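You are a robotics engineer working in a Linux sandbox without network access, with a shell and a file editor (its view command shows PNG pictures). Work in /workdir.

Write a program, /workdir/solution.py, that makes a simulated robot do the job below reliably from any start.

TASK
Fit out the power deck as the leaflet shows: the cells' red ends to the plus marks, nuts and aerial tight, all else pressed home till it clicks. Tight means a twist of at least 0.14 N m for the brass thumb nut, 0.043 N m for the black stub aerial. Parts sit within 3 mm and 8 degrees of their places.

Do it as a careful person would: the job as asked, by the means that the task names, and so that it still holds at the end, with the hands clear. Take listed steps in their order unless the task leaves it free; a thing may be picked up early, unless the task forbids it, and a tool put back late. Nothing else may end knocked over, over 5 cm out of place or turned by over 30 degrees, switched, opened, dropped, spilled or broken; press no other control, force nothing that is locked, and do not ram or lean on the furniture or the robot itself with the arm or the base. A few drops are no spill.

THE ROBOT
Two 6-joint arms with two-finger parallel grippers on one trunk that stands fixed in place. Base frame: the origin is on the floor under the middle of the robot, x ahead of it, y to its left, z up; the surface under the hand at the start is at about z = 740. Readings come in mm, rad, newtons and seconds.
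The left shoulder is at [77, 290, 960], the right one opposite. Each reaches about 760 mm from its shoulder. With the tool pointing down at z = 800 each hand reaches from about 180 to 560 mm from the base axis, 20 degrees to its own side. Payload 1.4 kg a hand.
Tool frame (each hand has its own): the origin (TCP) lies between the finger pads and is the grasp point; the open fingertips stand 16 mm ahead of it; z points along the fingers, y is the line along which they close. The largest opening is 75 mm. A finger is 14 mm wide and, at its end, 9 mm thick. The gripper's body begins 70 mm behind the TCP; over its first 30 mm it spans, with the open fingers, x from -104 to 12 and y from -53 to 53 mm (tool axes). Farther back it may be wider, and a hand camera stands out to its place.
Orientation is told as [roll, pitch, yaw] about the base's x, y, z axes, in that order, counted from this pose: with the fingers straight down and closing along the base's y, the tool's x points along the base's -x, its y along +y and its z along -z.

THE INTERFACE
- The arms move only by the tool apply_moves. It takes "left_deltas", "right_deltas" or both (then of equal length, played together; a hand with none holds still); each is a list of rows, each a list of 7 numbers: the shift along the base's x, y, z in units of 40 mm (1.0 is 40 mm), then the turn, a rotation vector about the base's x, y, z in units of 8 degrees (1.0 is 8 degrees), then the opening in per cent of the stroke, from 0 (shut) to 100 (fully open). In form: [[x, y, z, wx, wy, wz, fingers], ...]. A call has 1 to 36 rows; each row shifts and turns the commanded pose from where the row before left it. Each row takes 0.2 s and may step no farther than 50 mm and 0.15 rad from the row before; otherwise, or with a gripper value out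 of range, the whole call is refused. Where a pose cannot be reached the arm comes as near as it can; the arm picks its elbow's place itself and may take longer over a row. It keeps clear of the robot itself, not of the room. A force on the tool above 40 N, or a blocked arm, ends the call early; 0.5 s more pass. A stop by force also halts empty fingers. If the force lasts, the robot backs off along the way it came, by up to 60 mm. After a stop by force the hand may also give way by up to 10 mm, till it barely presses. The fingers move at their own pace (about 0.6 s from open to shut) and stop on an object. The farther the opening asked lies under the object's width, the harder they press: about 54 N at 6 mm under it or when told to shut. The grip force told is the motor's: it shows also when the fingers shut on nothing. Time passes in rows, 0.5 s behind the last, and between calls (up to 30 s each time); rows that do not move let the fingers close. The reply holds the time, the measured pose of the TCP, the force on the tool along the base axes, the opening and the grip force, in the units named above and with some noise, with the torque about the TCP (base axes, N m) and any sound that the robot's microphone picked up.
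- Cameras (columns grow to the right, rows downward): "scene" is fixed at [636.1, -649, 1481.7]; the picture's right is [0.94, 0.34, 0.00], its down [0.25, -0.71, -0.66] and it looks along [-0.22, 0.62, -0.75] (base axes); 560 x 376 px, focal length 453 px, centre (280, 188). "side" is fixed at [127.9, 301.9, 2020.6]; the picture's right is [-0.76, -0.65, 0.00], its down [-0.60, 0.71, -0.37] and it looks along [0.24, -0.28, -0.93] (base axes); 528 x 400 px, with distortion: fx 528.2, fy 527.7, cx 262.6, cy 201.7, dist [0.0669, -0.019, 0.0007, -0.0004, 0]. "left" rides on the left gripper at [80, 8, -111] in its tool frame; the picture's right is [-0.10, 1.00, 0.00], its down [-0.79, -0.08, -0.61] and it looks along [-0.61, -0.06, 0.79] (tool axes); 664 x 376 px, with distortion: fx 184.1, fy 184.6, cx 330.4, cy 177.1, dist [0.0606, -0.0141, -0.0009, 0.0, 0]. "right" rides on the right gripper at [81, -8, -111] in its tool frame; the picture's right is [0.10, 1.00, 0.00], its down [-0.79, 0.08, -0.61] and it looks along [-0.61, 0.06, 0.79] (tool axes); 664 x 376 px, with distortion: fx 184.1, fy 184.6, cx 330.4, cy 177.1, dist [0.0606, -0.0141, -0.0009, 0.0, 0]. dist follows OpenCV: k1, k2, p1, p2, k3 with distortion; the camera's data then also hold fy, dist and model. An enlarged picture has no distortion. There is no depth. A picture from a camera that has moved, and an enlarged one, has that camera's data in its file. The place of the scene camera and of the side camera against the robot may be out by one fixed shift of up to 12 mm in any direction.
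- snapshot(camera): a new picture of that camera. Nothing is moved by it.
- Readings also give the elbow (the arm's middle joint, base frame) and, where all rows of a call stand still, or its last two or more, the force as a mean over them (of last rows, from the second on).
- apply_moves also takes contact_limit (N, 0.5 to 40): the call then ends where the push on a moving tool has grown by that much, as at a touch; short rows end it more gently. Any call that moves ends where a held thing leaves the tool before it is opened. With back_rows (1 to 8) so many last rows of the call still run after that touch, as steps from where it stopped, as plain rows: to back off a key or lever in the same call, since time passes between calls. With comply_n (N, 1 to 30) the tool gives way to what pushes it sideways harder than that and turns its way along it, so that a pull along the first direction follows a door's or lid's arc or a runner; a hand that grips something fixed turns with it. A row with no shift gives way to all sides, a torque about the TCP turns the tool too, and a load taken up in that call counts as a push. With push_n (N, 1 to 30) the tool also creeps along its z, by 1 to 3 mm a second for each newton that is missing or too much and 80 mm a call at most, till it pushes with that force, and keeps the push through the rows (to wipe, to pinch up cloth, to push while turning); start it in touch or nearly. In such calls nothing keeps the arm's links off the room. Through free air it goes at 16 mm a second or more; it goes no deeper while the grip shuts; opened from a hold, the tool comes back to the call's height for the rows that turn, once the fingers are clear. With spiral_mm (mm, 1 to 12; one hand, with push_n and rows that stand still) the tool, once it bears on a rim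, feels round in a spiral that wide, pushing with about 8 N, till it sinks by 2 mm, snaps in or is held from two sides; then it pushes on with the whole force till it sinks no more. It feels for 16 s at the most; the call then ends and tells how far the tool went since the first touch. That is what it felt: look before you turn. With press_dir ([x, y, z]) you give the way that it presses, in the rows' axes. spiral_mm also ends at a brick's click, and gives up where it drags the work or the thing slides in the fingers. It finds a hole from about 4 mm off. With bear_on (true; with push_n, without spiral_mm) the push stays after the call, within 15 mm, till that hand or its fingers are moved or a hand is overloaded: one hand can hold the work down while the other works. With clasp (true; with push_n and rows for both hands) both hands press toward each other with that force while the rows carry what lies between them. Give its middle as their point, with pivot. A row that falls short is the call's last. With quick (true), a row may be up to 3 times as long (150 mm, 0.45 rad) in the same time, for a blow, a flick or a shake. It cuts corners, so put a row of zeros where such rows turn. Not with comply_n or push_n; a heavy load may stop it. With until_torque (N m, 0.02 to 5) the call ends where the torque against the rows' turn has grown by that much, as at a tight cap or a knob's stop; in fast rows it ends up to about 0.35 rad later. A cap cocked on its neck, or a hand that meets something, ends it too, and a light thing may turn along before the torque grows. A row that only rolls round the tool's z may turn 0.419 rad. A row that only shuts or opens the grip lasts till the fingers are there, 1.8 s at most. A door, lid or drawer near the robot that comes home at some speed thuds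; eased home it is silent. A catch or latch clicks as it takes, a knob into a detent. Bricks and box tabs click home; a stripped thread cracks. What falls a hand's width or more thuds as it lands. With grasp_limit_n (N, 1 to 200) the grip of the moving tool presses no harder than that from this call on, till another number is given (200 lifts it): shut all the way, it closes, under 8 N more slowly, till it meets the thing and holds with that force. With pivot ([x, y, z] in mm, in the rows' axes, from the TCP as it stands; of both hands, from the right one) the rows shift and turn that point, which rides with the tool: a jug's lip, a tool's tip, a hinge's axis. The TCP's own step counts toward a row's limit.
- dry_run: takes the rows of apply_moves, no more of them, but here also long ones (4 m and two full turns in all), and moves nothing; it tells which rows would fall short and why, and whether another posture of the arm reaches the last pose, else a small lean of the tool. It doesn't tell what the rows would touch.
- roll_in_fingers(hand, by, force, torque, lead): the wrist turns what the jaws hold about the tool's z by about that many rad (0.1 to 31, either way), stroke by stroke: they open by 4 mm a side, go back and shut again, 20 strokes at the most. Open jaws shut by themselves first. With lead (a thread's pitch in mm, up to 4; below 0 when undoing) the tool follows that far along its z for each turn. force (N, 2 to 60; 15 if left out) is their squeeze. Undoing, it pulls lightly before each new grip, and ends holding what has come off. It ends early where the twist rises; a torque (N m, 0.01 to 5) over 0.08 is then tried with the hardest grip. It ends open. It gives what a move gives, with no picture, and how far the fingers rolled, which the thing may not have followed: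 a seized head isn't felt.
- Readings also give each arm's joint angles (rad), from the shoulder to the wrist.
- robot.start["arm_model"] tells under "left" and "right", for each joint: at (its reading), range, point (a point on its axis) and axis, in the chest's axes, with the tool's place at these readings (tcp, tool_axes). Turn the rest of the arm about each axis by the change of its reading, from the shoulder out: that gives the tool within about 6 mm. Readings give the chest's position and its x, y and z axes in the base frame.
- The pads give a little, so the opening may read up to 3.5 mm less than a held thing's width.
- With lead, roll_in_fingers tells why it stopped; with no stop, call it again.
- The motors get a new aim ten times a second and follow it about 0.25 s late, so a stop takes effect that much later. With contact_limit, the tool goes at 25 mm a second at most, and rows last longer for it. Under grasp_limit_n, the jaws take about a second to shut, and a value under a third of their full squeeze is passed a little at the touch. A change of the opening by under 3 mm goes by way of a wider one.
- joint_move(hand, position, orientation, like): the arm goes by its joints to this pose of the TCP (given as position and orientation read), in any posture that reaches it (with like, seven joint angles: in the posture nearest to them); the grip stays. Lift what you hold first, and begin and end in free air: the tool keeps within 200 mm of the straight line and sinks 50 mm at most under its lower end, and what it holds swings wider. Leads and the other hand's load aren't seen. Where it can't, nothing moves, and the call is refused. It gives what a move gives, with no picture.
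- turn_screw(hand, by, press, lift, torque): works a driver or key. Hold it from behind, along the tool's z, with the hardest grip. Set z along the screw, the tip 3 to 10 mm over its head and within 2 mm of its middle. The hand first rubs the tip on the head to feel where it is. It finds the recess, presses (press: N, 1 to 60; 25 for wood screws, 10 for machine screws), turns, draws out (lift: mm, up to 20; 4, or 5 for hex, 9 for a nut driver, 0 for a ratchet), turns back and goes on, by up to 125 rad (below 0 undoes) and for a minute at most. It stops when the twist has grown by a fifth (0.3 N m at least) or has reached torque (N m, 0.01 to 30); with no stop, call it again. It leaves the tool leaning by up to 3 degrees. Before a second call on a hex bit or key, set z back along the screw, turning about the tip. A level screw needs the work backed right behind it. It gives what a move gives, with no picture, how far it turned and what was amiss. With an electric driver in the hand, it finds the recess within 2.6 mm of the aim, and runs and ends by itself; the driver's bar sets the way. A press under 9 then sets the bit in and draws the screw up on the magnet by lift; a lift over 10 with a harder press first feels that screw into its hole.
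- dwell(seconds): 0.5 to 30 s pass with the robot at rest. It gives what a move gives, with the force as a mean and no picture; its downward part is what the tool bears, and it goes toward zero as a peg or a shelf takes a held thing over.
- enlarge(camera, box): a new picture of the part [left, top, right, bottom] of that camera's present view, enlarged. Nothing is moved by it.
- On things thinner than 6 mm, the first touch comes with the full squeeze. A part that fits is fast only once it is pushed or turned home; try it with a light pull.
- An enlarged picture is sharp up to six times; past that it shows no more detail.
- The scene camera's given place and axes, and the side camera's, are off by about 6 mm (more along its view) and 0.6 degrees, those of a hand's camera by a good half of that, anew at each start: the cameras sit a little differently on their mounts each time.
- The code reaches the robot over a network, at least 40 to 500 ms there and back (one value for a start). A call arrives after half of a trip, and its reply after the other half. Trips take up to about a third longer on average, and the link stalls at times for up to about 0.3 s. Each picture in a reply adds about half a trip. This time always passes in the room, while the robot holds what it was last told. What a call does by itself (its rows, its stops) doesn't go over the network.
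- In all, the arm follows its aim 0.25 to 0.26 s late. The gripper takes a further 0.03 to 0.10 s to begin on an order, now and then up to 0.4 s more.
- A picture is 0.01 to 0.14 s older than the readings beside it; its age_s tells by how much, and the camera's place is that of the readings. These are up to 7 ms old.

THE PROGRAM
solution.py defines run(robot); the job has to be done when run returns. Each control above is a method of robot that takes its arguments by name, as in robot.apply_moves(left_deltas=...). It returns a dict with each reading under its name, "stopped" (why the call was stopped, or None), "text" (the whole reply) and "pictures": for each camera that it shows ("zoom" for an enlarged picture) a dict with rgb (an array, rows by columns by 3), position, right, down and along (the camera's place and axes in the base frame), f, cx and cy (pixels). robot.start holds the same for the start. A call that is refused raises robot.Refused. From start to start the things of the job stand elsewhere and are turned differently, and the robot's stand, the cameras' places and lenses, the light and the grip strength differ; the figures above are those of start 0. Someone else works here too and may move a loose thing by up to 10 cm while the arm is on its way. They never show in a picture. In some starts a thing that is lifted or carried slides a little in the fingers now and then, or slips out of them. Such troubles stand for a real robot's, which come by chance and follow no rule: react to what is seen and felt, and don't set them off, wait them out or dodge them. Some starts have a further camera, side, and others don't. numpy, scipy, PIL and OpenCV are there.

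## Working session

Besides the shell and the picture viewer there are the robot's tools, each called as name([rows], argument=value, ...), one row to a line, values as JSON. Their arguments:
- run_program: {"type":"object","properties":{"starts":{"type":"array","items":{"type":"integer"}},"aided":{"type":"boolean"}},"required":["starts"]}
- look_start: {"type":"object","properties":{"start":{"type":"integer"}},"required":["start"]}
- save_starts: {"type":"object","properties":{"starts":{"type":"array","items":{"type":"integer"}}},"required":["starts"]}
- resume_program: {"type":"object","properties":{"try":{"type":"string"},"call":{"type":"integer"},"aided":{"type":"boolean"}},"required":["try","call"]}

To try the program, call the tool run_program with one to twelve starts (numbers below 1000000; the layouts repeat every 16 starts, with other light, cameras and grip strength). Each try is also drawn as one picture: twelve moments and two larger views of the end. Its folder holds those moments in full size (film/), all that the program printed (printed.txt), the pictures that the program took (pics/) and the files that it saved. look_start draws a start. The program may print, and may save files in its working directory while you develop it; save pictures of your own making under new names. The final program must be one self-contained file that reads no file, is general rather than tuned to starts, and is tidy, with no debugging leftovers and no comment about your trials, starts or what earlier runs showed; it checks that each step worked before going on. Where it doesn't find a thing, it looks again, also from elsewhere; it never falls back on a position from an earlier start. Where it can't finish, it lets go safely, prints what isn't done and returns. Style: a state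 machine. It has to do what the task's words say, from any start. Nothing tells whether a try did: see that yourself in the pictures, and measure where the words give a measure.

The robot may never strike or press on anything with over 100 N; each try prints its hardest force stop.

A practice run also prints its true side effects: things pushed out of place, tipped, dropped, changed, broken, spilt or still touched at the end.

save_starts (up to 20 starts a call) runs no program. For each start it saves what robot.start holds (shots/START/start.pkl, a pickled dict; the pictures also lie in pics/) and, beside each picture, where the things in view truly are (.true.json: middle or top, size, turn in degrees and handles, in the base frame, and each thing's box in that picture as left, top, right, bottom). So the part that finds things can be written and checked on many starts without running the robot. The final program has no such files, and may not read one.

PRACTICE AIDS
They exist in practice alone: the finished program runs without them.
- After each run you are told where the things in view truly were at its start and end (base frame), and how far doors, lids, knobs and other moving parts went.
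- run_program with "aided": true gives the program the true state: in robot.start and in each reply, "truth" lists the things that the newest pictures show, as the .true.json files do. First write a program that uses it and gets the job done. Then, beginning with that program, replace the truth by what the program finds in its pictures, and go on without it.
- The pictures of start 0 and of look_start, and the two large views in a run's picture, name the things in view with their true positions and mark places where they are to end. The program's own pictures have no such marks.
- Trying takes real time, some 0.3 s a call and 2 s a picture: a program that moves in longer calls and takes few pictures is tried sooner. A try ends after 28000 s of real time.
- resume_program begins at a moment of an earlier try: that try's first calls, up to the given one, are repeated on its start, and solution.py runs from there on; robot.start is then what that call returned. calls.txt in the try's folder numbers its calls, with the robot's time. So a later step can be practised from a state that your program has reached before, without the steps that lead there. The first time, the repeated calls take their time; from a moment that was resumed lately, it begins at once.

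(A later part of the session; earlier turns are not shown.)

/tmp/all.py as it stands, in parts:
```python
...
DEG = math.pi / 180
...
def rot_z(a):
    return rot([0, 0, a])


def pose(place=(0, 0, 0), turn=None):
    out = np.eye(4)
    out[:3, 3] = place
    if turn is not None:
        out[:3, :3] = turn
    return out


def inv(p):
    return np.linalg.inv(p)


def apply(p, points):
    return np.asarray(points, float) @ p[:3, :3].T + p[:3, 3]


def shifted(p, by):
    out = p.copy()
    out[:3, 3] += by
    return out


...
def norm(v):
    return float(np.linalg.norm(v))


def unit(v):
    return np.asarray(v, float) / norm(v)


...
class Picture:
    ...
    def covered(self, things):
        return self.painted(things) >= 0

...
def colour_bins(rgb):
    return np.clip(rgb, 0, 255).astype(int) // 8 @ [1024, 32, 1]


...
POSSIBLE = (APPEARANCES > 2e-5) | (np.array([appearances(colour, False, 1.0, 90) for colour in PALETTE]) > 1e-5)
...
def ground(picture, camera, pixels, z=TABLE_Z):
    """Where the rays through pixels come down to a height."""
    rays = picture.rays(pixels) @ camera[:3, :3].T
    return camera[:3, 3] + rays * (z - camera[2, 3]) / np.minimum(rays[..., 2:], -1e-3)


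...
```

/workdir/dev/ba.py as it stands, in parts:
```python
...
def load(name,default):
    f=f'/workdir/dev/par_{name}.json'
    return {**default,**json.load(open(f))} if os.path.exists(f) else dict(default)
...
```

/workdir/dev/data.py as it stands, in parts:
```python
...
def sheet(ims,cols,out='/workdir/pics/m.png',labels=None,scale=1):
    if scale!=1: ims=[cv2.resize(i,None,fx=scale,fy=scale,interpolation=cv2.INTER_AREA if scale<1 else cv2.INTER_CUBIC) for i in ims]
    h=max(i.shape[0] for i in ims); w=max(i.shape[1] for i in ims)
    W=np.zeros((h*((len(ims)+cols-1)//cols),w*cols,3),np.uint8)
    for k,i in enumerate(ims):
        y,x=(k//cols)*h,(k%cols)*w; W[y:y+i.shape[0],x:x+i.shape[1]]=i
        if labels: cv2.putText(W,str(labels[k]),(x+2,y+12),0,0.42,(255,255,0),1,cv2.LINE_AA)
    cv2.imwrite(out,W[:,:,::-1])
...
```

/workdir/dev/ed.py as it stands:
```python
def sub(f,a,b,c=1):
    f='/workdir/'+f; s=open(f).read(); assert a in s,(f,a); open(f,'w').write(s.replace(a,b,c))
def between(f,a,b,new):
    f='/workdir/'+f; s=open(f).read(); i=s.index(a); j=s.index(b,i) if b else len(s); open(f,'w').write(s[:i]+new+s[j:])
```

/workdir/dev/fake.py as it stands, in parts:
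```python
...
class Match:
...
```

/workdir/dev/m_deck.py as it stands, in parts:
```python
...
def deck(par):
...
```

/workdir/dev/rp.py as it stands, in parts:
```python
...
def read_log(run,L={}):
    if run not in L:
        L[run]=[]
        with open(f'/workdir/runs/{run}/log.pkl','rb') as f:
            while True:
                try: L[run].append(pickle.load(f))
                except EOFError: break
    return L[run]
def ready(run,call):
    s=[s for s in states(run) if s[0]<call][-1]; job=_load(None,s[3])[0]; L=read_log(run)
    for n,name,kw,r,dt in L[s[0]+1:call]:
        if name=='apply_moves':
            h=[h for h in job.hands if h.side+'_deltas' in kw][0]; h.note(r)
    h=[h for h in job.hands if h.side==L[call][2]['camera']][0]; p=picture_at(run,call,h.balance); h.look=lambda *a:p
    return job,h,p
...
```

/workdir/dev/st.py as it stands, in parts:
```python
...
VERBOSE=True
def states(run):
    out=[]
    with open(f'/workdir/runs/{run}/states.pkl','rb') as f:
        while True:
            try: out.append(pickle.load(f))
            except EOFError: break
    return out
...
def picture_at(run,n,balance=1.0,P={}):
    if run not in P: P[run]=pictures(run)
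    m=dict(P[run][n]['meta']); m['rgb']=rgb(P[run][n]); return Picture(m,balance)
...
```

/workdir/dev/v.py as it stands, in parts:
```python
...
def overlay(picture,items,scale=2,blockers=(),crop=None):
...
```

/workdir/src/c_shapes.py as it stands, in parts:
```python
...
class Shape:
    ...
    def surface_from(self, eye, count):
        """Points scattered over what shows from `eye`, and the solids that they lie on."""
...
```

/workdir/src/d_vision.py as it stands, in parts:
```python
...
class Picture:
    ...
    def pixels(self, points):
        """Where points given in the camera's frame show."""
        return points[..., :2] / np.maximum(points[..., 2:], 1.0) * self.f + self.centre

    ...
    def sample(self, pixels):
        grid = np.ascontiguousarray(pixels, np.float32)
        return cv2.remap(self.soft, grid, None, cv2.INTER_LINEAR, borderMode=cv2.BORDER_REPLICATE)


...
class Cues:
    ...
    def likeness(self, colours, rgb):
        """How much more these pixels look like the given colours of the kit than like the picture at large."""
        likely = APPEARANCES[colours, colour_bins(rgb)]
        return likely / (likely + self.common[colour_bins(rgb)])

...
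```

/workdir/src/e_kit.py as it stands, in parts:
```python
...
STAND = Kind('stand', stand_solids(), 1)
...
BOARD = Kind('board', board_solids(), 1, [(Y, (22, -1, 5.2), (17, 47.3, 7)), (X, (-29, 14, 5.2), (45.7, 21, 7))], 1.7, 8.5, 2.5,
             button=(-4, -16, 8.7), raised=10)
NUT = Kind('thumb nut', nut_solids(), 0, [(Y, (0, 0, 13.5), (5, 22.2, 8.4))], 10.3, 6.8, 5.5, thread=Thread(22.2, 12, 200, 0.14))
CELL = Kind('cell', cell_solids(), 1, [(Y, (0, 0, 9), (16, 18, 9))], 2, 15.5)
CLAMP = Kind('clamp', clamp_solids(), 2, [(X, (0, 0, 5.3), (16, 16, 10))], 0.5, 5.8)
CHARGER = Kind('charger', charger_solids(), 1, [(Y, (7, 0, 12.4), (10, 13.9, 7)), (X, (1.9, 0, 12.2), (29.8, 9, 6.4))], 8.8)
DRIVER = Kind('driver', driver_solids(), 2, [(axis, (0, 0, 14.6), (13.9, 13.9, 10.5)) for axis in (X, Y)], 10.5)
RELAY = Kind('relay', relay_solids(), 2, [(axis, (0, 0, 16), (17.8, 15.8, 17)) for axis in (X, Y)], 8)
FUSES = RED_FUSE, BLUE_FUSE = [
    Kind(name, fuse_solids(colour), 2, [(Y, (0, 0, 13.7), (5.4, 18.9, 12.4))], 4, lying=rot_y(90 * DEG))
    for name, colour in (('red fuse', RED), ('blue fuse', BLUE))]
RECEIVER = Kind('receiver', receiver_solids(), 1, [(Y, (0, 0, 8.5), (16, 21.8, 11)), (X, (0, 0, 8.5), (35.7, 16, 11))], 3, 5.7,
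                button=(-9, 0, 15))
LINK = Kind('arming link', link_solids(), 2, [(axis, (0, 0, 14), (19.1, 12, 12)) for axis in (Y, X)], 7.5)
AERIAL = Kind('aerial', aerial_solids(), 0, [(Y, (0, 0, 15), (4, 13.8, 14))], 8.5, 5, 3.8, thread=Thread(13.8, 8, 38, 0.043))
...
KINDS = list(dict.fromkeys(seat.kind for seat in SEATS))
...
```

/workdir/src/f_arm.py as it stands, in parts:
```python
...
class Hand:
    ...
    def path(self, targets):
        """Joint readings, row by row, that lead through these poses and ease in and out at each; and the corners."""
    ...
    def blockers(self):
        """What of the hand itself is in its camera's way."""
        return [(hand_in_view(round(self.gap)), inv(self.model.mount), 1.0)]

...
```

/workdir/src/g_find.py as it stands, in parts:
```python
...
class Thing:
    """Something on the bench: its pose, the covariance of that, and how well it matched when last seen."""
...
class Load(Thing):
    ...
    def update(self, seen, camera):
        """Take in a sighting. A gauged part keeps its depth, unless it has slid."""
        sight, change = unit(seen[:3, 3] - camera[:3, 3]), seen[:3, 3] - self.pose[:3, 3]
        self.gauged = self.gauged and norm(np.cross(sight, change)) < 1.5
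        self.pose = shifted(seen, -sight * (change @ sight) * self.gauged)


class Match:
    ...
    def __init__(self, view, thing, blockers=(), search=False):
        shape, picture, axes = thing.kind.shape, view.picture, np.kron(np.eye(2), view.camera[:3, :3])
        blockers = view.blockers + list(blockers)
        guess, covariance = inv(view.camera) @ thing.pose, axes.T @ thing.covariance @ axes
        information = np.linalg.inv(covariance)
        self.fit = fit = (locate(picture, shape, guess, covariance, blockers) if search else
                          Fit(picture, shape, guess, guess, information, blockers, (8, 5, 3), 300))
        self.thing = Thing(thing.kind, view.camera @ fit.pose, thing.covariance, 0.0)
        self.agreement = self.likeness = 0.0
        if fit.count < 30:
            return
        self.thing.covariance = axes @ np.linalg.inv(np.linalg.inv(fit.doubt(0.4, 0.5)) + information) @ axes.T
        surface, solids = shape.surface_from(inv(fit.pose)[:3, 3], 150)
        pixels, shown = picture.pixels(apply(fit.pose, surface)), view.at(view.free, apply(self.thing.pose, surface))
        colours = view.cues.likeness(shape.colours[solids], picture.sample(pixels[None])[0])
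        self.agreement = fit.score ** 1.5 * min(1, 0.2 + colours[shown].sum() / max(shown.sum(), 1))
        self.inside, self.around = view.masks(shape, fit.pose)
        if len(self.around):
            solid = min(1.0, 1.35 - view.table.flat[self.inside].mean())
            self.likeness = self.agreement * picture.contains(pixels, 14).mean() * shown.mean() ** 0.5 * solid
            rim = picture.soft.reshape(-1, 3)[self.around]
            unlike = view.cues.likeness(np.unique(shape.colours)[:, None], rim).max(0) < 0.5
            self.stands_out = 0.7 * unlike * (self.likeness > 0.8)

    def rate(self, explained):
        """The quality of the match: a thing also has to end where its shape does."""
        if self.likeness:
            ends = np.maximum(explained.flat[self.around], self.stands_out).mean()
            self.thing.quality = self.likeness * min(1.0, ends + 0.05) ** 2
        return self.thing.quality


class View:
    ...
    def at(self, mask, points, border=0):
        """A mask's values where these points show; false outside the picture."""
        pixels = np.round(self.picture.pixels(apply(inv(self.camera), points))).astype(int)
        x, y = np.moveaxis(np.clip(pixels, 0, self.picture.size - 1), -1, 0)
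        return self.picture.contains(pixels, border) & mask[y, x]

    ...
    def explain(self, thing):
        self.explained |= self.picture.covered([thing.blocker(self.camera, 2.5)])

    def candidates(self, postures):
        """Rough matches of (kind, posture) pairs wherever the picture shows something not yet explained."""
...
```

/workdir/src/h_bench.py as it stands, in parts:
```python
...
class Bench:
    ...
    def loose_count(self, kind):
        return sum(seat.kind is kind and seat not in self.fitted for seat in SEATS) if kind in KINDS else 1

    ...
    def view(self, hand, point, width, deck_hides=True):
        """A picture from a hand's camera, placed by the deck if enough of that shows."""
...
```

View /workdir/pics/m.png

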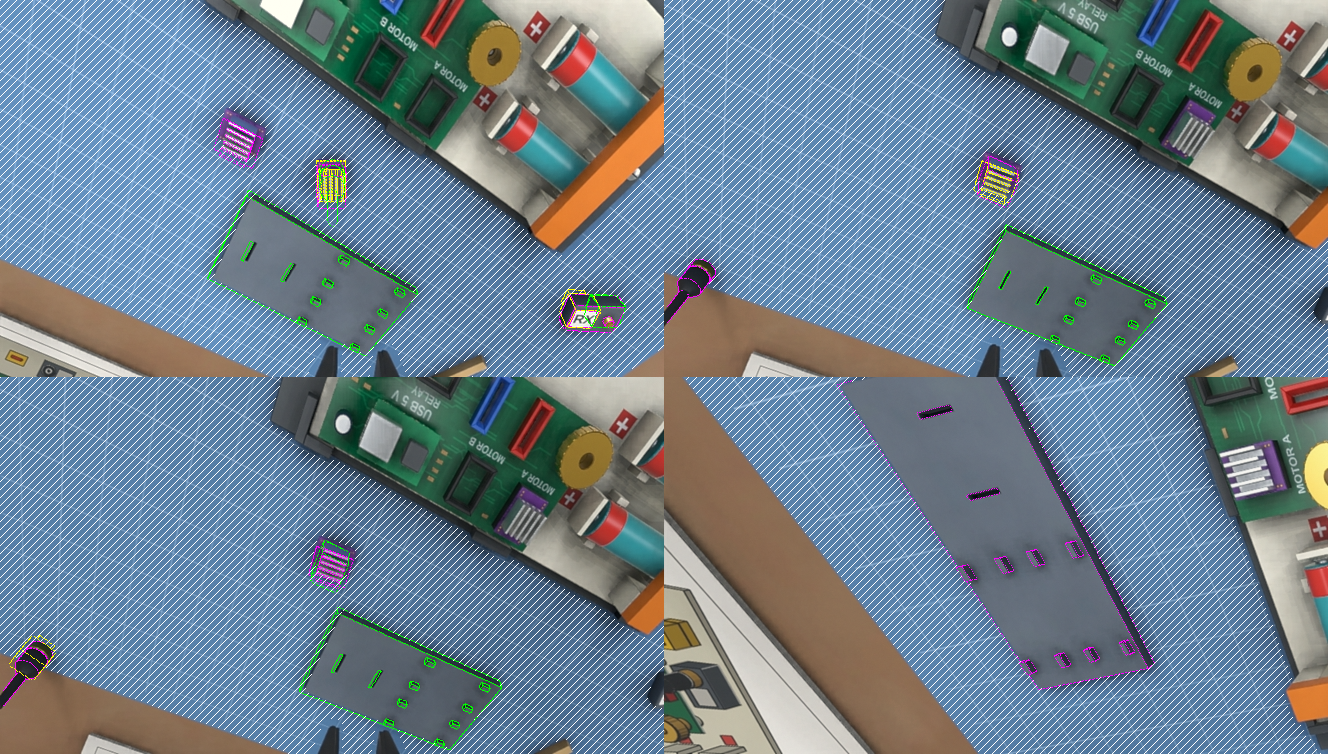

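```bash
cd /workdir; sed -n '/^class Cues/,/^class Posture/p' src/d_vision.py; grep -n -B1 -A14 "^COLOURS\|^PALETTE\|BLACK, " src/c_shapes.py | head -40; cat > /tmp/q.py <<'EOF'
exec(open('/workdir/dev/rp.py').read().split("if __name__")[0])
job,h,p=ready('021_start112',511); b=job.bench; v=b.view(h,None,0)
ims=[]
for t in v.candidates([(DRIVER,DRIVER.usual),(RELAY,RELAY.usual)]):
    m=Match(v,t); m.rate(v.explained)
    if m.thing.quality>.4:
        s,so=t.kind.shape.surface_from(inv(m.fit.pose)[:3,3],150); px=p.pixels(apply(m.fit.pose,s)); c=p.sample(px[None])[0]
        print(t.kind.name,np.percentile(c.sum(1),[10,30,50,70,90]),v.cues.likeness(t.kind.shape.colours[so],c).mean(), v.explained.flat[m.around].mean())
x,y=px.mean(0).astype(int); a=p.rgb[y-40:y+40,x-40:x+40].clip(0,255).astype(np.uint8); e=a.copy(); e[v.explained[y-40:y+40,x-40:x+40]]//=3
cv2.imwrite('/workdir/pics/m.png',cv2.resize(np.hstack([a,e]),None,fx=5,fy=5,interpolation=cv2.INTER_CUBIC)[:,:,::-1])
EOF
OPENBLAS_NUM_THREADS=1 python3 /tmp/q.py
```

```text
class Cues:
    """Maps of a shrunken picture: where it shows an edge of each direction, and each colour of the kit."""

    DIRECTIONS = 12

    def __init__(self, picture, shrink, reach, hidden=False):
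        self.picture, self.shrink, self.reach = picture, shrink, reach
        small = cv2.resize(picture.rgb, None, fx=1 / shrink, fy=1 / shrink, interpolation=cv2.INTER_AREA)
        free = cv2.resize(np.zeros(picture.size[::-1], np.uint8) | hidden, small.shape[1::-1]) == 0
        self.common = colour_density(small[free], 1.0) * 0.5 + 1e-5
        colours = self.likeness(np.arange(len(PALETTE))[:, None, None], small)
        small = cv2.GaussianBlur(small, (0, 0), 0.7)
        gx, gy = (cv2.Sobel(small, cv2.CV_32F, *order, scale=1 / 8) for order in ((1, 0), (0, 1)))
        xx, xy, yy = (gx * gx).sum(2), (gx * gy).sum(2), (gy * gy).sum(2)
        edges = []
        for angle in np.arange(self.DIRECTIONS) * math.pi / self.DIRECTIONS:
            c, s = math.cos(angle), math.sin(angle)
            across = np.maximum(c * c * xx + 2 * c * s * xy + s * s * yy, 0)
            edges.append((across / (xx + yy + 1e-3)) ** 4 * np.sqrt(across / (across + 12.0 ** 2)))
        maps = np.where(free, np.concatenate([edges, colours]), np.float32(0.12))
        maps = np.pad(maps, [(0, 0), *[(2 * reach + 1,) * 2] * 2], constant_values=0.12)
        self.windows = np.lib.stride_tricks.sliding_window_view(maps, (2 * reach + 1,) * 2, axis=(1, 2))

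    def likeness(self, colours, rgb):
        """How much more these pixels look like the given colours of the kit than like the picture at large."""
        likely = APPEARANCES[colours, colour_bins(rgb)]
        return likely / (likely + self.common[colour_bins(rgb)])

    def gather(self, pixels, channels):
        spots = np.round((pixels + 0.5) / self.shrink - 0.5).astype(int) + self.reach + 1
        spots = np.clip(spots, 0, np.array(self.windows.shape[2:0:-1]) - 1)
        return self.windows[channels, spots[..., 1], spots[..., 0]]

    def edge_match(self, pixels, normals):
        """For each shift within reach, the mean response at these edge points."""
        ways = np.round(np.arctan2(normals[..., 1], normals[..., 0]) / math.pi * self.DIRECTIONS).astype(int)
        return self.gather(pixels, ways % self.DIRECTIONS).mean(-3)

    def colour_match(self, pixels, colours):
        return self.gather(pixels, self.DIRECTIONS + colours).mean(-3)


def by_weight(weights, count):
    """Indices spread evenly over the weights."""
    return np.searchsorted(np.cumsum(weights), (np.arange(count) + 0.5) / count * weights.sum())


def swung(picture, where, shift):
    """The pose turned about the camera so that the picture's middle shifts by so many pixels."""
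    a, b = unit(picture.rays(picture.size / 2)), unit(picture.rays(picture.size / 2 + shift))
    return pose(turn=rot(np.cross(a, b))) @ where


def search(picture, shape, guesses, radius, blockers=(), keep=3, shrink=2):
    """The best matches of a shape's edges within `radius` pixels of the guessed poses, best first."""
    cues, found = Cues(picture, shrink, int(radius / shrink)), []
    for guess in guesses:
        outline = Outline(picture, shape, guess, blockers, most=200)
        if len(outline) < 12:
            continue
        _, pixels, normals = outline.project(guess)
        chosen = by_weight(outline.weight, 150)
        scores = cues.edge_match(pixels[chosen], normals[chosen])
        for _ in range(2):
            _, score, _, at = cv2.minMaxLoc(scores)
            found.append((score, swung(picture, guess, (np.array(at) - cues.reach) * shrink)))
            cv2.circle(scores, at, 4, 0, -1)
    found.sort(key=lambda item: -item[0])
    return [where for _, where in found[:keep]]


def locate(picture, shape, guess, covariance, blockers=(), good=0.75):
    """Fit a shape whose pose in the camera's frame is known to within a covariance, searching till the fit is good."""
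    outline, information = Outline(picture, shape, guess, blockers, most=200), np.linalg.inv(covariance)
    doubt, chance, fits = 0.0, np.random.default_rng(0), []
    if len(outline) >= 12:
        seen, _, normals = outline.project(guess)
        jacobian = edge_jacobian(picture, seen, normals, guess[:3, 3])
        doubt = math.sqrt(np.percentile((jacobian @ covariance * jacobian).sum(1), 80))
    if doubt <= 3:
        return Fit(picture, shape, guess, guess, information, blockers, (8, 5, 3))
    best, middle = None, outline.points.mean(0)
    for scale in (1.3, 0.7, 2.0, 0.7):
        about = best.pose if scale < 1 else guess
        starts = [about]
        for change in chance.multivariate_normal(np.zeros(6), scale ** 2 * covariance, 40 if doubt > 9 else 12):
            other = moved(about, change)
            starts.append(swung(picture, other, picture.pixels(apply(about, middle)) - picture.pixels(apply(other, middle))))
        starts = search(picture, shape, starts, min(2.7 * scale * doubt, 150), blockers, keep=4, shrink=3 if doubt > 9 else 2)
        fits += [Fit(picture, shape, start, guess, information, blockers, (14, 9, 6, 4, 3)) for start in starts or [guess]]
        best = max(fits, key=lambda fit: fit.support)
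        if best.score > good:
            break
    return best


def white_balance(picture, shape, where):
    """Gains that take the camera's colour cast off the cream parts of a shape."""
    surface, solids = shape.surface_from(inv(where)[:3, 3], 400)
    pixels = picture.pixels(apply(where, surface))
    rgb = picture.sample(pixels[None])[0][picture.contains(pixels) & (shape.colours[solids] == CREAM)]
    rgb = rgb[(rgb.max(1) < 245) & (rgb.min(1) > 110)]
    if len(rgb) < 15:
        return np.ones(3)
    gains = np.median(PALETTE[CREAM] / rgb * rgb.mean(1, keepdims=True), axis=0)
    return gains / gains.mean()


class Posture:
6-
7:PALETTE = np.array([(215, 212, 200), (230, 230, 235), (180, 185, 195), (88, 95, 110), (55, 58, 68), (36, 37, 42),
8-                    (200, 165, 65), (205, 165, 30), (190, 50, 55), (215, 115, 45), (30, 115, 75), (55, 150, 165),
9-                    (45, 85, 195), (110, 50, 150), (160, 125, 85)])
10-(CREAM, WHITE, STEEL, GREY, SLATE, BLACK,
11- BRASS, YELLOW, RED, ORANGE, GREEN, TEAL,
12- BLUE, PURPLE, WOOD) = range(len(PALETTE))
13-
14-
15-class Solid:
16-    """The hull of two rings of corners, grown all round by `rounding`."""
17-
18-    def __init__(self, lower, upper, colour, rounding=0.0, smooth=False, trust=1.0, crease=0.4):
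19-        self.rings = np.array([lower, upper], float)
20-        if self.normals()[-1] @ (self.rings[1].mean(0) - self.rings[0].mean(0)) < 0:
21-            self.rings = self.rings[:, ::-1]
driver [225.86 264.69 298.78 354.23 450.74] 0.6841627 0.7785714285714286
relay [228.73 271.58 311.41 403.77 469.47] 0.6818639 0.9625706214689266
```

View /workdir/pics/m.png

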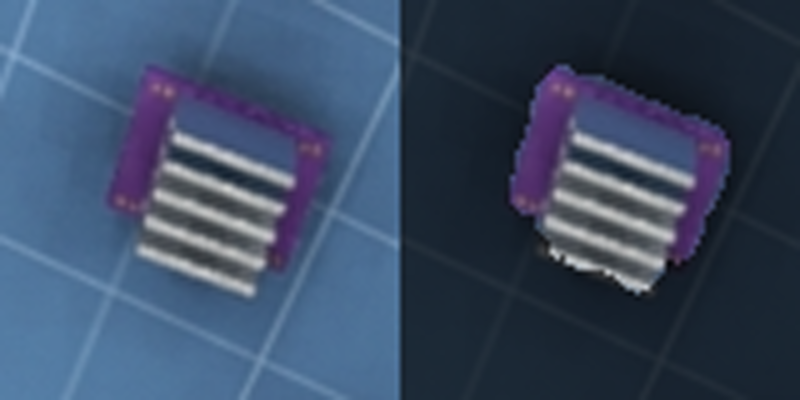

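```bash
cd /workdir; sed -n 20,50p dev/ob.py | cut -c1-260; python3 - <<'EOF'
import pickle,os
O=pickle.load(open('/workdir/dev/obs018.pkl','rb')); print(len(O),sum(os.path.exists(o['pic']) for o in O))
EOF
ls dev; df -h /workdir | tail -1
```

```text
    found=view.find([(k,k.usual) for k in (*KINDS,STAND) if b.loose_count(k)]); dt=_time.time()-t0
    x,y,a=DK[o['start']]; T=b.deck@inv(pose([x,y,749],rot_z(a*DEG))); tr=[(NAMES[t['name']],apply(T,t['centre']),t) for t in o['truth'] if t['name'] in NAMES]
    near=lambda f,K,c: f.kind is K and norm((f.middle-c)[:2])<16+.03*norm(c-b.deck[:3,3])
    miss=[(K.name,round(max([f.quality for f in found if near(f,K,c)],default=0),2),t.get('tilt')) for K,c,t in tr if view.at(free0,c+np.array([[0,0,0],[20,0,0],[-20,0,0],[0,20,0],[0,-20,0]]),25).all() and b.loose_count(K)]
    false=[(f.kind.name,round(float(f.quality),2),apply(inv(b.deck),f.middle)[:2].astype(int).tolist()) for f in found if f.kind is not STAND and f.quality>.5 and not any(near(f,K,c) for K,c,t in tr)]
    res.append((i,o['run'],o['k'],miss,false,int((view.free&~free0).sum()),dt))
  pickle.dump(res,open(f'/tmp/ob{part}.pkl','wb'))
333 0
ba.py
base.py
bias.py
c.py
cal.py
data.py
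det.py
e1.py
e2.py
e3.py
e4.py
e5.py
e6.py
e7.py
e8.py
e9.py
ed.py
fake.py
fit_fingers.py
fit_parts.py
fit_tips.py
fv.py
held.py
hf.py
hg.py
hr.py
kin_data.pkl
kin_err.py
kin_fit.py
kin_test.py
lag.py
lag2.py
lag3.py
lay.py
layouts.json
log.py
m_deck.py
m_parts.py
mk.sh
mos.py
ob.py
obs018.pkl
par_aerial.json
par_board.json
par_cell.json
par_charger.json
par_clamp.json
par_deck.json
par_driver.json
par_finger.json
par_fuse.json
par_link.json
par_nut.json
par_receiver.json
par_relay.json
pl.py
plan.py
plot.py
prof.py
pv.py
rp.py
sb.py
sheet.py
show.sh
st.py
stiff.py
sum.py
sv.py
t.py
t1.py
t2.py
t3.py
t_dry.py
tr.py
v.py
var.py
views_aerial.pkl
views_board.pkl
views_cell.pkl
views_charger.pkl
views_clamp.pkl
views_deck.pkl
views_deck2.pkl
views_driver.pkl
views_fuse.pkl
views_link.pkl
views_nut.pkl
views_receiver.pkl
views_relay.pkl
wrap.py
x_run.py
/dev/vda        252G  2.8G   79G   4% /
```

```bash
cd /workdir; cat > dev/ob2.py <<'EOF'
# detection benchmark on a run's observations: ob2.py prefix part nparts every
exec(open('/workdir/dev/rp.py').read().split("if __name__")[0]); VERBOSE=False; cv2.setNumThreads(1); import copy
NAMES={'green main board':BOARD,'brass thumb nut':NUT,'teal round cell':CELL,'orange cell clamp':CLAMP,'finned motor driver':DRIVER,'green charger module':CHARGER,'red fuse':RED_FUSE,'blue fuse':BLUE_FUSE,'black relay':RELAY,'grey radio receiver':RECEIVER,'black stub aerial':AERIAL,'yellow arming link':LINK}
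DK={n:(380,40,-90) for n in range(16)}; DK.update({0:(380,-60,-90),6:(330,-110,-90),9:(380,-110,-90),12:(346,262,-45),**{k:(330,-10,-90) for k in (3,4,10,11,15)}})
def pick(v,matches):
    found=[]; taken=np.zeros(v.free.size,bool); keep=v.explained.copy()
    while matches:
        best=max(matches,key=lambda m:m.rate(v.explained))
        if best.thing.quality<.3: break
        found.append(copy.copy(best.thing))
        if best.thing.quality>.5: v.explain(best.thing)
        taken[best.inside]|=best.thing.kind is not STAND
        matches=[m for m in matches if m is not best and m.likeness and taken[m.inside].mean()<.4]
    v.explained=keep; return found
def nudged(v,m):
    if m.likeness<.4: return m
    left=m.around[~v.explained.flat[m.around]]
    if len(left)<.06*len(m.around): return m
    a,b=(ground(v.picture,v.camera,np.mean(np.unravel_index(f,v.free.shape)[::-1],1)) for f in (left,m.around))
    return max(m,Match(v,Thing(m.thing.kind,shifted(m.thing.pose,3*unit(a-b+1e-6)))),key=lambda m:m.rate(v.explained))
def searched(v,m,t):
    if m.likeness<.4 or m.rate(v.explained)>.8: return m
    return max(m,Match(v,t,search=True),key=lambda m:m.rate(v.explained))
prefix=sys.argv[1]; part,n,every=map(int,sys.argv[2:5]); res=[]
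for run in sorted(os.path.basename(r) for r in glob.glob(f'/workdir/runs/{prefix}_*'))[part::n]:
    x,y,a=DK[int(run.split('start')[1])%16]; L=read_log(run); first=states(run)[0][0]
    cs=[int(l.split()[0]) for l in open(f'/workdir/runs/{run}/dbg.txt') if ' observe ' in l]; ch=[s[0] for s in states(run) if s[1]=='choose'][0]
    for call in [c for c in cs if c>ch][::every]:
        job,h,p=ready(run,call); b=job.bench; v=b.view(h,None,0); free0=~p.covered(h.blockers()+[(b.assembly,inv(h.camera)@b.deck,1.0)])
        cands=v.candidates([(k,k.usual) for k in (*KINDS,STAND) if b.loose_count(k)]); ms=[Match(v,t) for t in cands]
        T=b.deck@inv(pose([x,y,749],rot_z(a*DEG))); tr=[(NAMES[t['name']],apply(T,t['centre']),t) for t in L[call][3]['truth'] if t['name'] in NAMES]
        near=lambda f,K,c: f.kind is K and norm((f.middle-c)[:2])<16+.03*norm(c-b.deck[:3,3]); row=[]
        for how in (lambda:ms,lambda:[nudged(v,m) for m in ms],lambda:[searched(v,m,t) for m,t in zip(ms,cands)]):
            t0=_time.time(); found=pick(v,list(how()))
            hit=[(K.name,round(max([f.quality for f in found if near(f,K,c)],default=0),2)) for K,c,t in tr if (t.get('tilt') or 0)<10+90*(K in FUSES) and v.at(free0,c+np.array([[0,0,0],[20,0,0],[-20,0,0],[0,20,0],[0,-20,0]]),25).all() and b.loose_count(K)]
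            false=[(f.kind.name,round(float(f.quality),2),apply(inv(b.deck),f.middle)[:2].astype(int).tolist()) for f in found if f.kind is not STAND and f.quality>.5 and not any(near(f,K,c) for K,c,t in tr)]
            row.append((hit,false,_time.time()-t0))
        res.append((run,call,row))
    read_log.__defaults__[0].clear(); picture_at.__defaults__[1].clear()
    pickle.dump(res,open(f'/tmp/ob{part}.pkl','wb'))
EOF
cat > dev/ob3.py <<'EOF'
import pickle,numpy as np,collections
R=sum((pickle.load(open(f'/tmp/ob{i}.pkl','rb')) for i in (0,1)),[]); print(len(R))
for k in range(len(R[0][2])):
    H=[h for r in R for h in r[2][k][0]]; F=[f for r in R for f in r[2][k][1]]; q=np.array([h[1] for h in H])
    print(k,len(H),'mean %.3f'%q.mean(),'<=.55:',dict(collections.Counter(h[0] for h in H if h[1]<=.55)),'false',dict(collections.Counter(f[0] for f in F if f[1]>.55)),'t %.2f'%np.mean([r[2][k][2] for r in R]))
EOF
export OPENBLAS_NUM_THREADS=1; (timeout 570 python3 dev/ob2.py 021 0 2 2 & timeout 570 python3 dev/ob2.py 021 1 2 2; wait) 2>&1 | tail -5; python3 dev/ob3.py
```

```text
267
0 290 mean 0.830 <=.55: {'driver': 5, 'clamp': 1, 'board': 5, 'cell': 3, 'receiver': 1, 'blue fuse': 1} false {'relay': 8, 'clamp': 1} t 0.00
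1 290 mean 0.836 <=.55: {'clamp': 1, 'board': 4, 'cell': 4, 'receiver': 1, 'driver': 3, 'blue fuse': 1} false {'clamp': 1, 'relay': 7, 'cell': 1} t 0.05
2 290 mean 0.849 <=.55: {'clamp': 1, 'board': 4, 'cell': 1, 'driver': 4, 'blue fuse': 1} false {'clamp': 1, 'relay': 8} t 1.64
```

```bash
cd /workdir; python3 - <<'EOF'
import pickle
R=sum((pickle.load(open(f'/tmp/ob{i}.pkl','rb')) for i in (0,1)),[])
for run,call,row in R:
    a=[[h for h in r[0] if h[1]<=.55] for r in row]; f=[[x for x in r[1] if x[1]>.55] for r in row]
    if any(a) or any(f): print(run[-3:],call,[[(n,float(q)) for n,q in x] for x in a],f[0],[len(x) for x in f])
EOF
```

```text
112 505 [[('driver', 0.0)], [], []] [('relay', 0.6, [75, 99])] [1, 0, 0]
114 388 [[('clamp', 0.0)], [('clamp', 0.0)], [('clamp', 0.0)]] [('clamp', 0.81, [279, 360])] [1, 1, 1]
116 70 [[('board', 0.31)], [('board', 0.31)], [('board', 0.31)]] [] [0, 0, 0]
116 353 [[('cell', 0.31)], [('cell', 0.31)], [('cell', 0.31)]] [] [0, 0, 0]
116 390 [[('receiver', 0.47)], [('receiver', 0.47)], []] [] [0, 0, 0]
116 398 [[], [], []] [] [0, 1, 1]
116 410 [[('driver', 0.0)], [('driver', 0.0)], [('driver', 0.0)]] [('relay', 0.56, [15, -110])] [1, 1, 1]
113 82 [[], [('cell', 0.0)], []] [] [0, 1, 0]
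113 99 [[('board', 0.0), ('cell', 0.0)], [('board', 0.0), ('cell', 0.0)], [('board', 0.32)]] [] [0, 0, 0]
113 363 [[('cell', 0.3)], [('cell', 0.31)], []] [] [0, 0, 0]
113 529 [[('driver', 0.0)], [('driver', 0.0)], [('driver', 0.0)]] [('relay', 0.88, [150, -72])] [1, 1, 1]
115 64 [[('board', 0.31)], [('board', 0.31)], [('board', 0.31)]] [] [0, 0, 0]
117 63 [[('board', 0.48)], [], []] [] [0, 0, 0]
119 89 [[], [('driver', 0.0)], []] [] [0, 1, 0]
119 569 [[('driver', 0.0)], [], [('driver', 0.0)]] [('relay', 0.77, [-102, 112])] [1, 0, 1]
119 573 [[('driver', 0.0)], [], []] [('relay', 0.79, [-102, 112])] [1, 0, 0]
119 577 [[], [], [('driver', 0.0)]] [] [0, 0, 1]
119 617 [[('blue fuse', 0.0)], [('blue fuse', 0.0)], [('blue fuse', 0.0)]] [] [0, 0, 0]
119 673 [[], [], []] [('relay', 0.56, [-39, 17])] [1, 1, 1]
123 73 [[('board', 0.35)], [('board', 0.35)], [('board', 0.35)]] [] [0, 0, 0]
125 673 [[], [], []] [('relay', 0.65, [-90, -17]), ('relay', 0.6, [-91, 20])] [2, 2, 2]
```

```bash
cd /workdir; sed -n '/^def colour_bins/,/^class Cues/p' src/d_vision.py; cat > /tmp/q.py <<'EOF'
exec(open('/workdir/dev/rp.py').read().split("if __name__")[0]); VERBOSE=False
R=sum((pickle.load(open(f'/tmp/ob{i}.pkl','rb')) for i in (0,1)),[]); rel=[(r,c) for r,c,row in R if any(h[0]=='relay' for h in row[0][0])][::3][:8]
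ims=[]
for run,call in [('021_start116',410),('021_start113',529),('021_start119',569),('021_start119',573)]+rel:
    job,h,p=ready(run,call); b=job.bench; v=b.view(h,None,0)
    ms=[Match(v,t) for t in v.candidates([(DRIVER,DRIVER.usual),(RELAY,RELAY.usual)])]
    m=max((m for m in ms if m.thing.kind is RELAY),key=lambda m:m.rate(v.explained)); d=[x for x in ms if x.thing.kind is DRIVER and norm(x.thing.middle-m.thing.middle)<15]
    s,so=RELAY.shape.surface_from(inv(m.fit.pose)[:3,3],150); px=p.pixels(apply(m.fit.pose,s)); c=p.sample(px[None])[0]
    print(run[-3:],call,'relay %.2f'%m.thing.quality,[('%.2f %.2f'%(x.likeness,x.rate(v.explained))) for x in d],np.percentile(c.sum(1),[10,30,50,70,90]).round(),'black %.2f'%v.cues.likeness(BLACK,c).mean(),'purple %.2f'%(v.cues.likeness(PURPLE,c)>.5).mean())
    x,y=px.mean(0).astype(int); ims.append(cv2.resize(cv2.getRectSubPix(p.rgb.clip(0,255).astype(np.uint8),(70,70),(int(x),int(y))),None,fx=2.4,fy=2.4,interpolation=cv2.INTER_CUBIC))
sheet(ims,6)
EOF
OPENBLAS_NUM_THREADS=1 python3 /tmp/q.py
```

```text
def colour_bins(rgb):
    return np.clip(rgb, 0, 255).astype(int) // 8 @ [1024, 32, 1]


def colour_density(rgb, blur):
    counts = np.bincount(colour_bins(rgb).ravel(), minlength=32 ** 3).reshape(32, 32, 32)
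    return ndimage.gaussian_filter(counts / counts.sum(), blur).ravel().astype(np.float32)


def appearances(colour, metal, glare=0.2, glare_level=50):
    """How likely a surface is to show in each colour, given shade, a share of glare and the camera's cast."""
    chance, n = np.random.default_rng(0), 40000
    shade = np.exp(chance.normal(-0.2, 0.65, (n, 1)) if metal else chance.normal(0, 0.42, (n, 1)))
    sheen = chance.exponential(np.where(chance.random((n, 1)) < (0.5 if metal else glare), glare_level, 4))
    return colour_density((np.array(colour) * shade + sheen) * chance.normal(1, 0.07, (n, 3)), 0.8)


APPEARANCES = np.array([appearances(colour, k in (BRASS, STEEL)) for k, colour in enumerate(PALETTE)])
POSSIBLE = (APPEARANCES > 2e-5) | (np.array([appearances(colour, False, 1.0, 90) for colour in PALETTE]) > 1e-5)


def disc(radius):
    return cv2.getStructuringElement(cv2.MORPH_ELLIPSE, (2 * round(radius) + 1,) * 2)


def grown(mask, radius):
    return cv2.dilate(mask.astype(np.uint8), disc(radius)) > 0


def strange(picture, shape, where):
    """A mask of the patches where a shape should show, but something of another colour does."""
    painted, scale = picture.painted([(shape, where, 0)]), picture.f / norm(where[:3, 3])
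    odd, bins = painted >= 0, colour_bins(picture.soft)
    for colour in np.unique(painted[odd]):
        odd &= ~(grown(painted == colour, 1.5 * scale) & POSSIBLE[colour][bins])
    return grown(cv2.erode(odd.astype(np.uint8), disc(2 * scale)), 6 * scale)


class Cues:
116 410 relay 0.85 ['0.27 0.27'] [ 78.  89. 154. 197. 302.] black 0.89 purple 0.00
113 529 relay 0.93 ['0.35 0.26'] [ 92. 115. 173. 184. 317.] black 0.89 purple 0.00
119 569 relay 0.77 ['0.62 0.57'] [165. 221. 253. 310. 416.] black 0.74 purple 0.23
119 573 relay 0.79 ['0.58 0.47'] [141. 231. 260. 316. 429.] black 0.72 purple 0.25
112 799 relay 0.92 ['0.33 0.27'] [116. 163. 177. 186. 409.] black 0.84 purple 0.00
114 734 relay 0.86 ['0.32 0.32'] [191. 223. 243. 250. 470.] black 0.67 purple 0.00
118 548 relay 0.80 [] [ 71.  82.  89. 172. 200.] black 0.96 purple 0.00
121 447 relay 0.97 ['0.40 0.34'] [132. 179. 197. 208. 436.] black 0.89 purple 0.00
113 533 relay 0.98 ['0.29 0.23'] [142. 179. 199. 209. 434.] black 0.93 purple 0.00
115 68 relay 1.00 ['0.33 0.21'] [151. 179. 223. 246. 388.] black 0.87 purple 0.00
119 462 relay 0.81 ['0.26 0.26'] [ 78.  82.  90. 113. 145.] black 0.97 purple 0.00
125 460 relay 0.68 ['0.45 0.45'] [181. 197. 217. 234. 414.] black 0.78 purple 0.00
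```

View /workdir/pics/m.png

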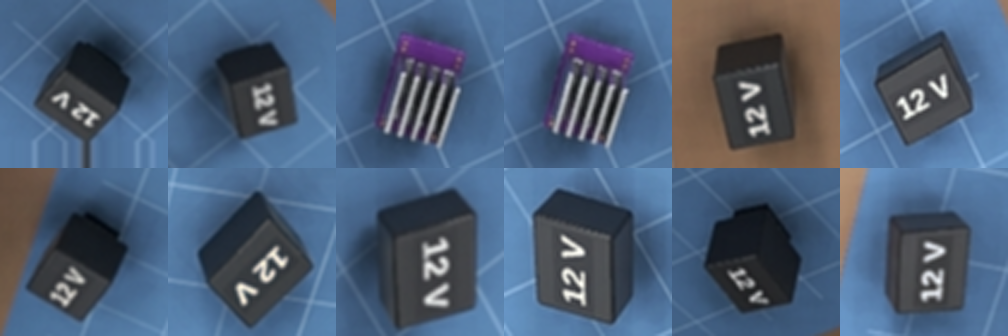

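```bash
cd /workdir; cat > /tmp/e6.py <<'EOF'
exec(open('/workdir/dev/ed.py').read())
sub('src/g_find.py','''        colours = view.cues.likeness(shape.colours[solids], picture.sample(pixels[None])[0])
''','''        rgb = picture.sample(pixels[None])[0]
        colours = view.cues.likeness(shape.colours[solids], rgb)
''')
sub('src/g_find.py','''            solid = min(1.0, 1.35 - view.table.flat[self.inside].mean())
''','''            foreign = ~POSSIBLE[np.unique(shape.colours)[:, None], colour_bins(rgb)].any(0) & shown
            self.foreign = foreign.mean()  # dev
            solid = min(1.0, 1.35 - view.table.flat[self.inside].mean()) * np.clip(1.15 - 2.5 * foreign.mean(), 0.3, 1)
''')
EOF
python3 /tmp/e6.py; export OPENBLAS_NUM_THREADS=1; (timeout 570 python3 dev/ob2.py 021 0 2 2 & timeout 570 python3 dev/ob2.py 021 1 2 2; wait) 2>&1 | tail -5; python3 dev/ob3.py
```

```text
267
0 290 mean 0.824 <=.55: {'driver': 9, 'clamp': 1, 'board': 5, 'cell': 3, 'receiver': 1, 'blue fuse': 1} false {'clamp': 1, 'relay': 6} t 0.00
1 290 mean 0.828 <=.55: {'driver': 6, 'clamp': 1, 'board': 4, 'cell': 4, 'receiver': 1, 'blue fuse': 1} false {'clamp': 1, 'relay': 6, 'cell': 1} t 0.04
2 290 mean 0.846 <=.55: {'clamp': 1, 'board': 4, 'cell': 2, 'driver': 4, 'blue fuse': 1} false {'clamp': 1, 'relay': 5} t 1.26
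```

```bash
cd /workdir; cat > /tmp/q.py <<'EOF'
exec(open('/workdir/dev/rp.py').read().split("if __name__")[0]); VERBOSE=False
R=sum((pickle.load(open(f'/tmp/ob{i}.pkl','rb')) for i in (0,1)),[]); bad=[(r,c) for r,c,row in R if any(h[0]=='driver' and h[1]<.62 for h in row[0][0])]
ims=[]
for run,call in bad[:12]:
    job,h,p=ready(run,call); b=job.bench; v=b.view(h,None,0); L=read_log(run)
    x,y,a={0:(380,-60,-90),6:(330,-110,-90),9:(380,-110,-90),12:(346,262,-45),**{k:(330,-10,-90) for k in (3,4,10,11,15)}}.get(int(run[-3:])%16,(380,40,-90)); T=b.deck@inv(pose([x,y,749],rot_z(a*DEG)))
    ms=[Match(v,t) for t in v.candidates([(DRIVER,DRIVER.usual),(RELAY,RELAY.usual)])]; out=[]
    for t in L[call][3]['truth']:
        c=apply(T,t['centre'])
        if 'driver' in t['name'] and t['centre'][2]<760 and v.at(v.free,c[None],25).all():
            near=[m for m in ms if m.likeness and norm((m.thing.middle-c)[:2])<20]; out.append((max([m.rate(v.explained) for m in near if m.thing.kind is DRIVER],default=0),c,near))
    if not out: continue
    _,c,near=min(out,key=lambda o:o[0])
    print(run[-3:],call,[(m.thing.kind.name,'s%.2f a%.2f l%.2f q%.2f f%.2f'%(m.fit.score,m.agreement,m.likeness,m.rate(v.explained),m.foreign)) for m in near])
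    x,y=p.pixels(apply(inv(v.camera),c)); im=overlay(p,[(m.thing.kind.shape,m.fit.pose) for m in near if m.thing.kind is DRIVER],None,3)
    ims.append(cv2.getRectSubPix(im,(200,200),(int(3*x),int(3*y))))
sheet(ims,6)
EOF
OPENBLAS_NUM_THREADS=1 python3 /tmp/q.py
```

```text
112 124 [('driver', 's0.73 a0.56 l0.56 q0.56 f0.05'), ('relay', 's0.88 a0.57 l0.35 q0.35 f0.19')]
112 505 [('driver', 's0.86 a0.71 l0.57 q0.44 f0.14'), ('relay', 's0.79 a0.60 l0.44 q0.44 f0.17')]
112 517 [('driver', 's0.74 a0.56 l0.43 q0.43 f0.15'), ('relay', 's0.63 a0.34 l0.16 q0.15 f0.27')]
114 296 [('relay', 's0.61 a0.38 l0.20 q0.20 f0.21'), ('driver', 's0.88 a0.73 l0.59 q0.59 f0.13')]
114 493 [('driver', 's0.80 a0.64 l0.52 q0.46 f0.13'), ('relay', 's0.82 a0.48 l0.28 q0.24 f0.23')]
116 410 [('driver', 's0.58 a0.36 l0.36 q0.36 f0.00'), ('relay', 's0.93 a0.60 l0.60 q0.56 f0.01')]
113 529 [('driver', 's0.87 a0.81 l0.81 q0.81 f0.00'), ('relay', 's0.96 a0.88 l0.88 q0.88 f0.00')]
115 436 [('driver', 's0.73 a0.57 l0.48 q0.48 f0.11'), ('relay', 's0.65 a0.36 l0.12 q0.12 f0.31')]
119 343 [('driver', 's0.89 a0.64 l0.49 q0.49 f0.15'), ('relay', 's0.76 a0.47 l0.36 q0.36 f0.15')]
119 569 [('driver', 's0.81 a0.62 l0.62 q0.57 f0.06'), ('relay', 's0.88 a0.77 l0.58 q0.58 f0.16')]
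119 573 [('driver', 's0.79 a0.58 l0.55 q0.45 f0.08'), ('relay', 's0.90 a0.79 l0.63 q0.63 f0.14')]
```

View /workdir/pics/m.png

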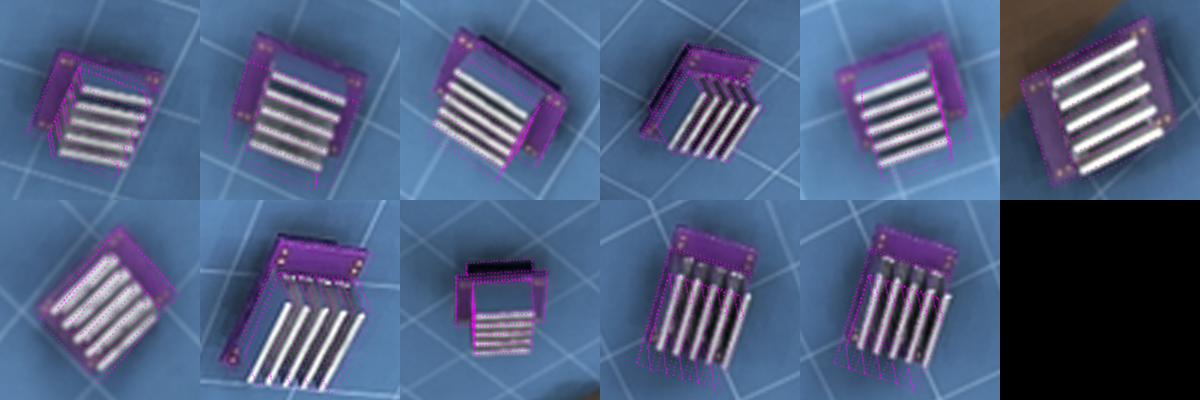

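```bash
cd /workdir; cat > /tmp/e7.py <<'EOF'
exec(open('/workdir/dev/ed.py').read())
sub('src/g_find.py','''            foreign = ~POSSIBLE[np.unique(shape.colours)[:, None], colour_bins(rgb)].any(0) & shown
''','''            matt = shown & (shape.colours[solids] != STEEL)
            foreign = matt & ~POSSIBLE[np.unique(shape.colours)[:, None], colour_bins(rgb)].any(0)
''')
sub('dev/ob2.py','def pick(v,matches):','def pick(v,matches,power=0):')
sub('dev/ob2.py','''        if best.thing.quality<.3: break
''','''        if best.thing.quality<.3: break
        if power: best=max((m for m in matches if m.thing.quality>.6*best.thing.quality and m.thing.quality>.3 and norm(m.thing.middle-best.thing.middle)<.6*min(m.thing.kind.radius,best.thing.kind.radius)),key=lambda m:m.thing.quality*max(1,m.fit.support)**power)
''')
sub('dev/ob2.py','''        for how in (lambda:ms,lambda:[nudged(v,m) for m in ms],lambda:[searched(v,m,t) for m,t in zip(ms,cands)]):
            t0=_time.time(); found=pick(v,list(how()))''','''        s1=[searched(v,m,t) for m,t in zip(ms,cands)]; s2=[nudged(v,m) for m in s1]
        for how,power in ((ms,0),(s1,0),(s1,1),(s2,0),(s2,1)):
            t0=_time.time(); found=pick(v,list(how),power)''')
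EOF
python3 /tmp/e7.py; export OPENBLAS_NUM_THREADS=1; (timeout 570 python3 dev/ob2.py 021 0 2 2 & timeout 570 python3 dev/ob2.py 021 1 2 2; wait) 2>&1 | tail -5; python3 dev/ob3.py
```

```text
267
0 290 mean 0.828 <=.55: {'driver': 7, 'clamp': 1, 'board': 5, 'cell': 3, 'receiver': 1, 'blue fuse': 1} false {'clamp': 1, 'relay': 6} t 0.00
1 290 mean 0.850 <=.55: {'clamp': 1, 'board': 4, 'cell': 2, 'driver': 2, 'blue fuse': 1} false {'clamp': 1, 'relay': 5} t 0.00
2 290 mean 0.853 <=.55: {'clamp': 1, 'board': 4, 'cell': 2, 'driver': 1, 'blue fuse': 1} false {'clamp': 1, 'relay': 3} t 0.00
3 290 mean 0.851 <=.55: {'clamp': 1, 'board': 4, 'cell': 2, 'driver': 2, 'blue fuse': 1} false {'clamp': 1, 'relay': 5} t 0.00
4 290 mean 0.854 <=.55: {'clamp': 1, 'board': 4, 'cell': 2, 'driver': 1, 'blue fuse': 1} false {'clamp': 1, 'relay': 3} t 0.00
```

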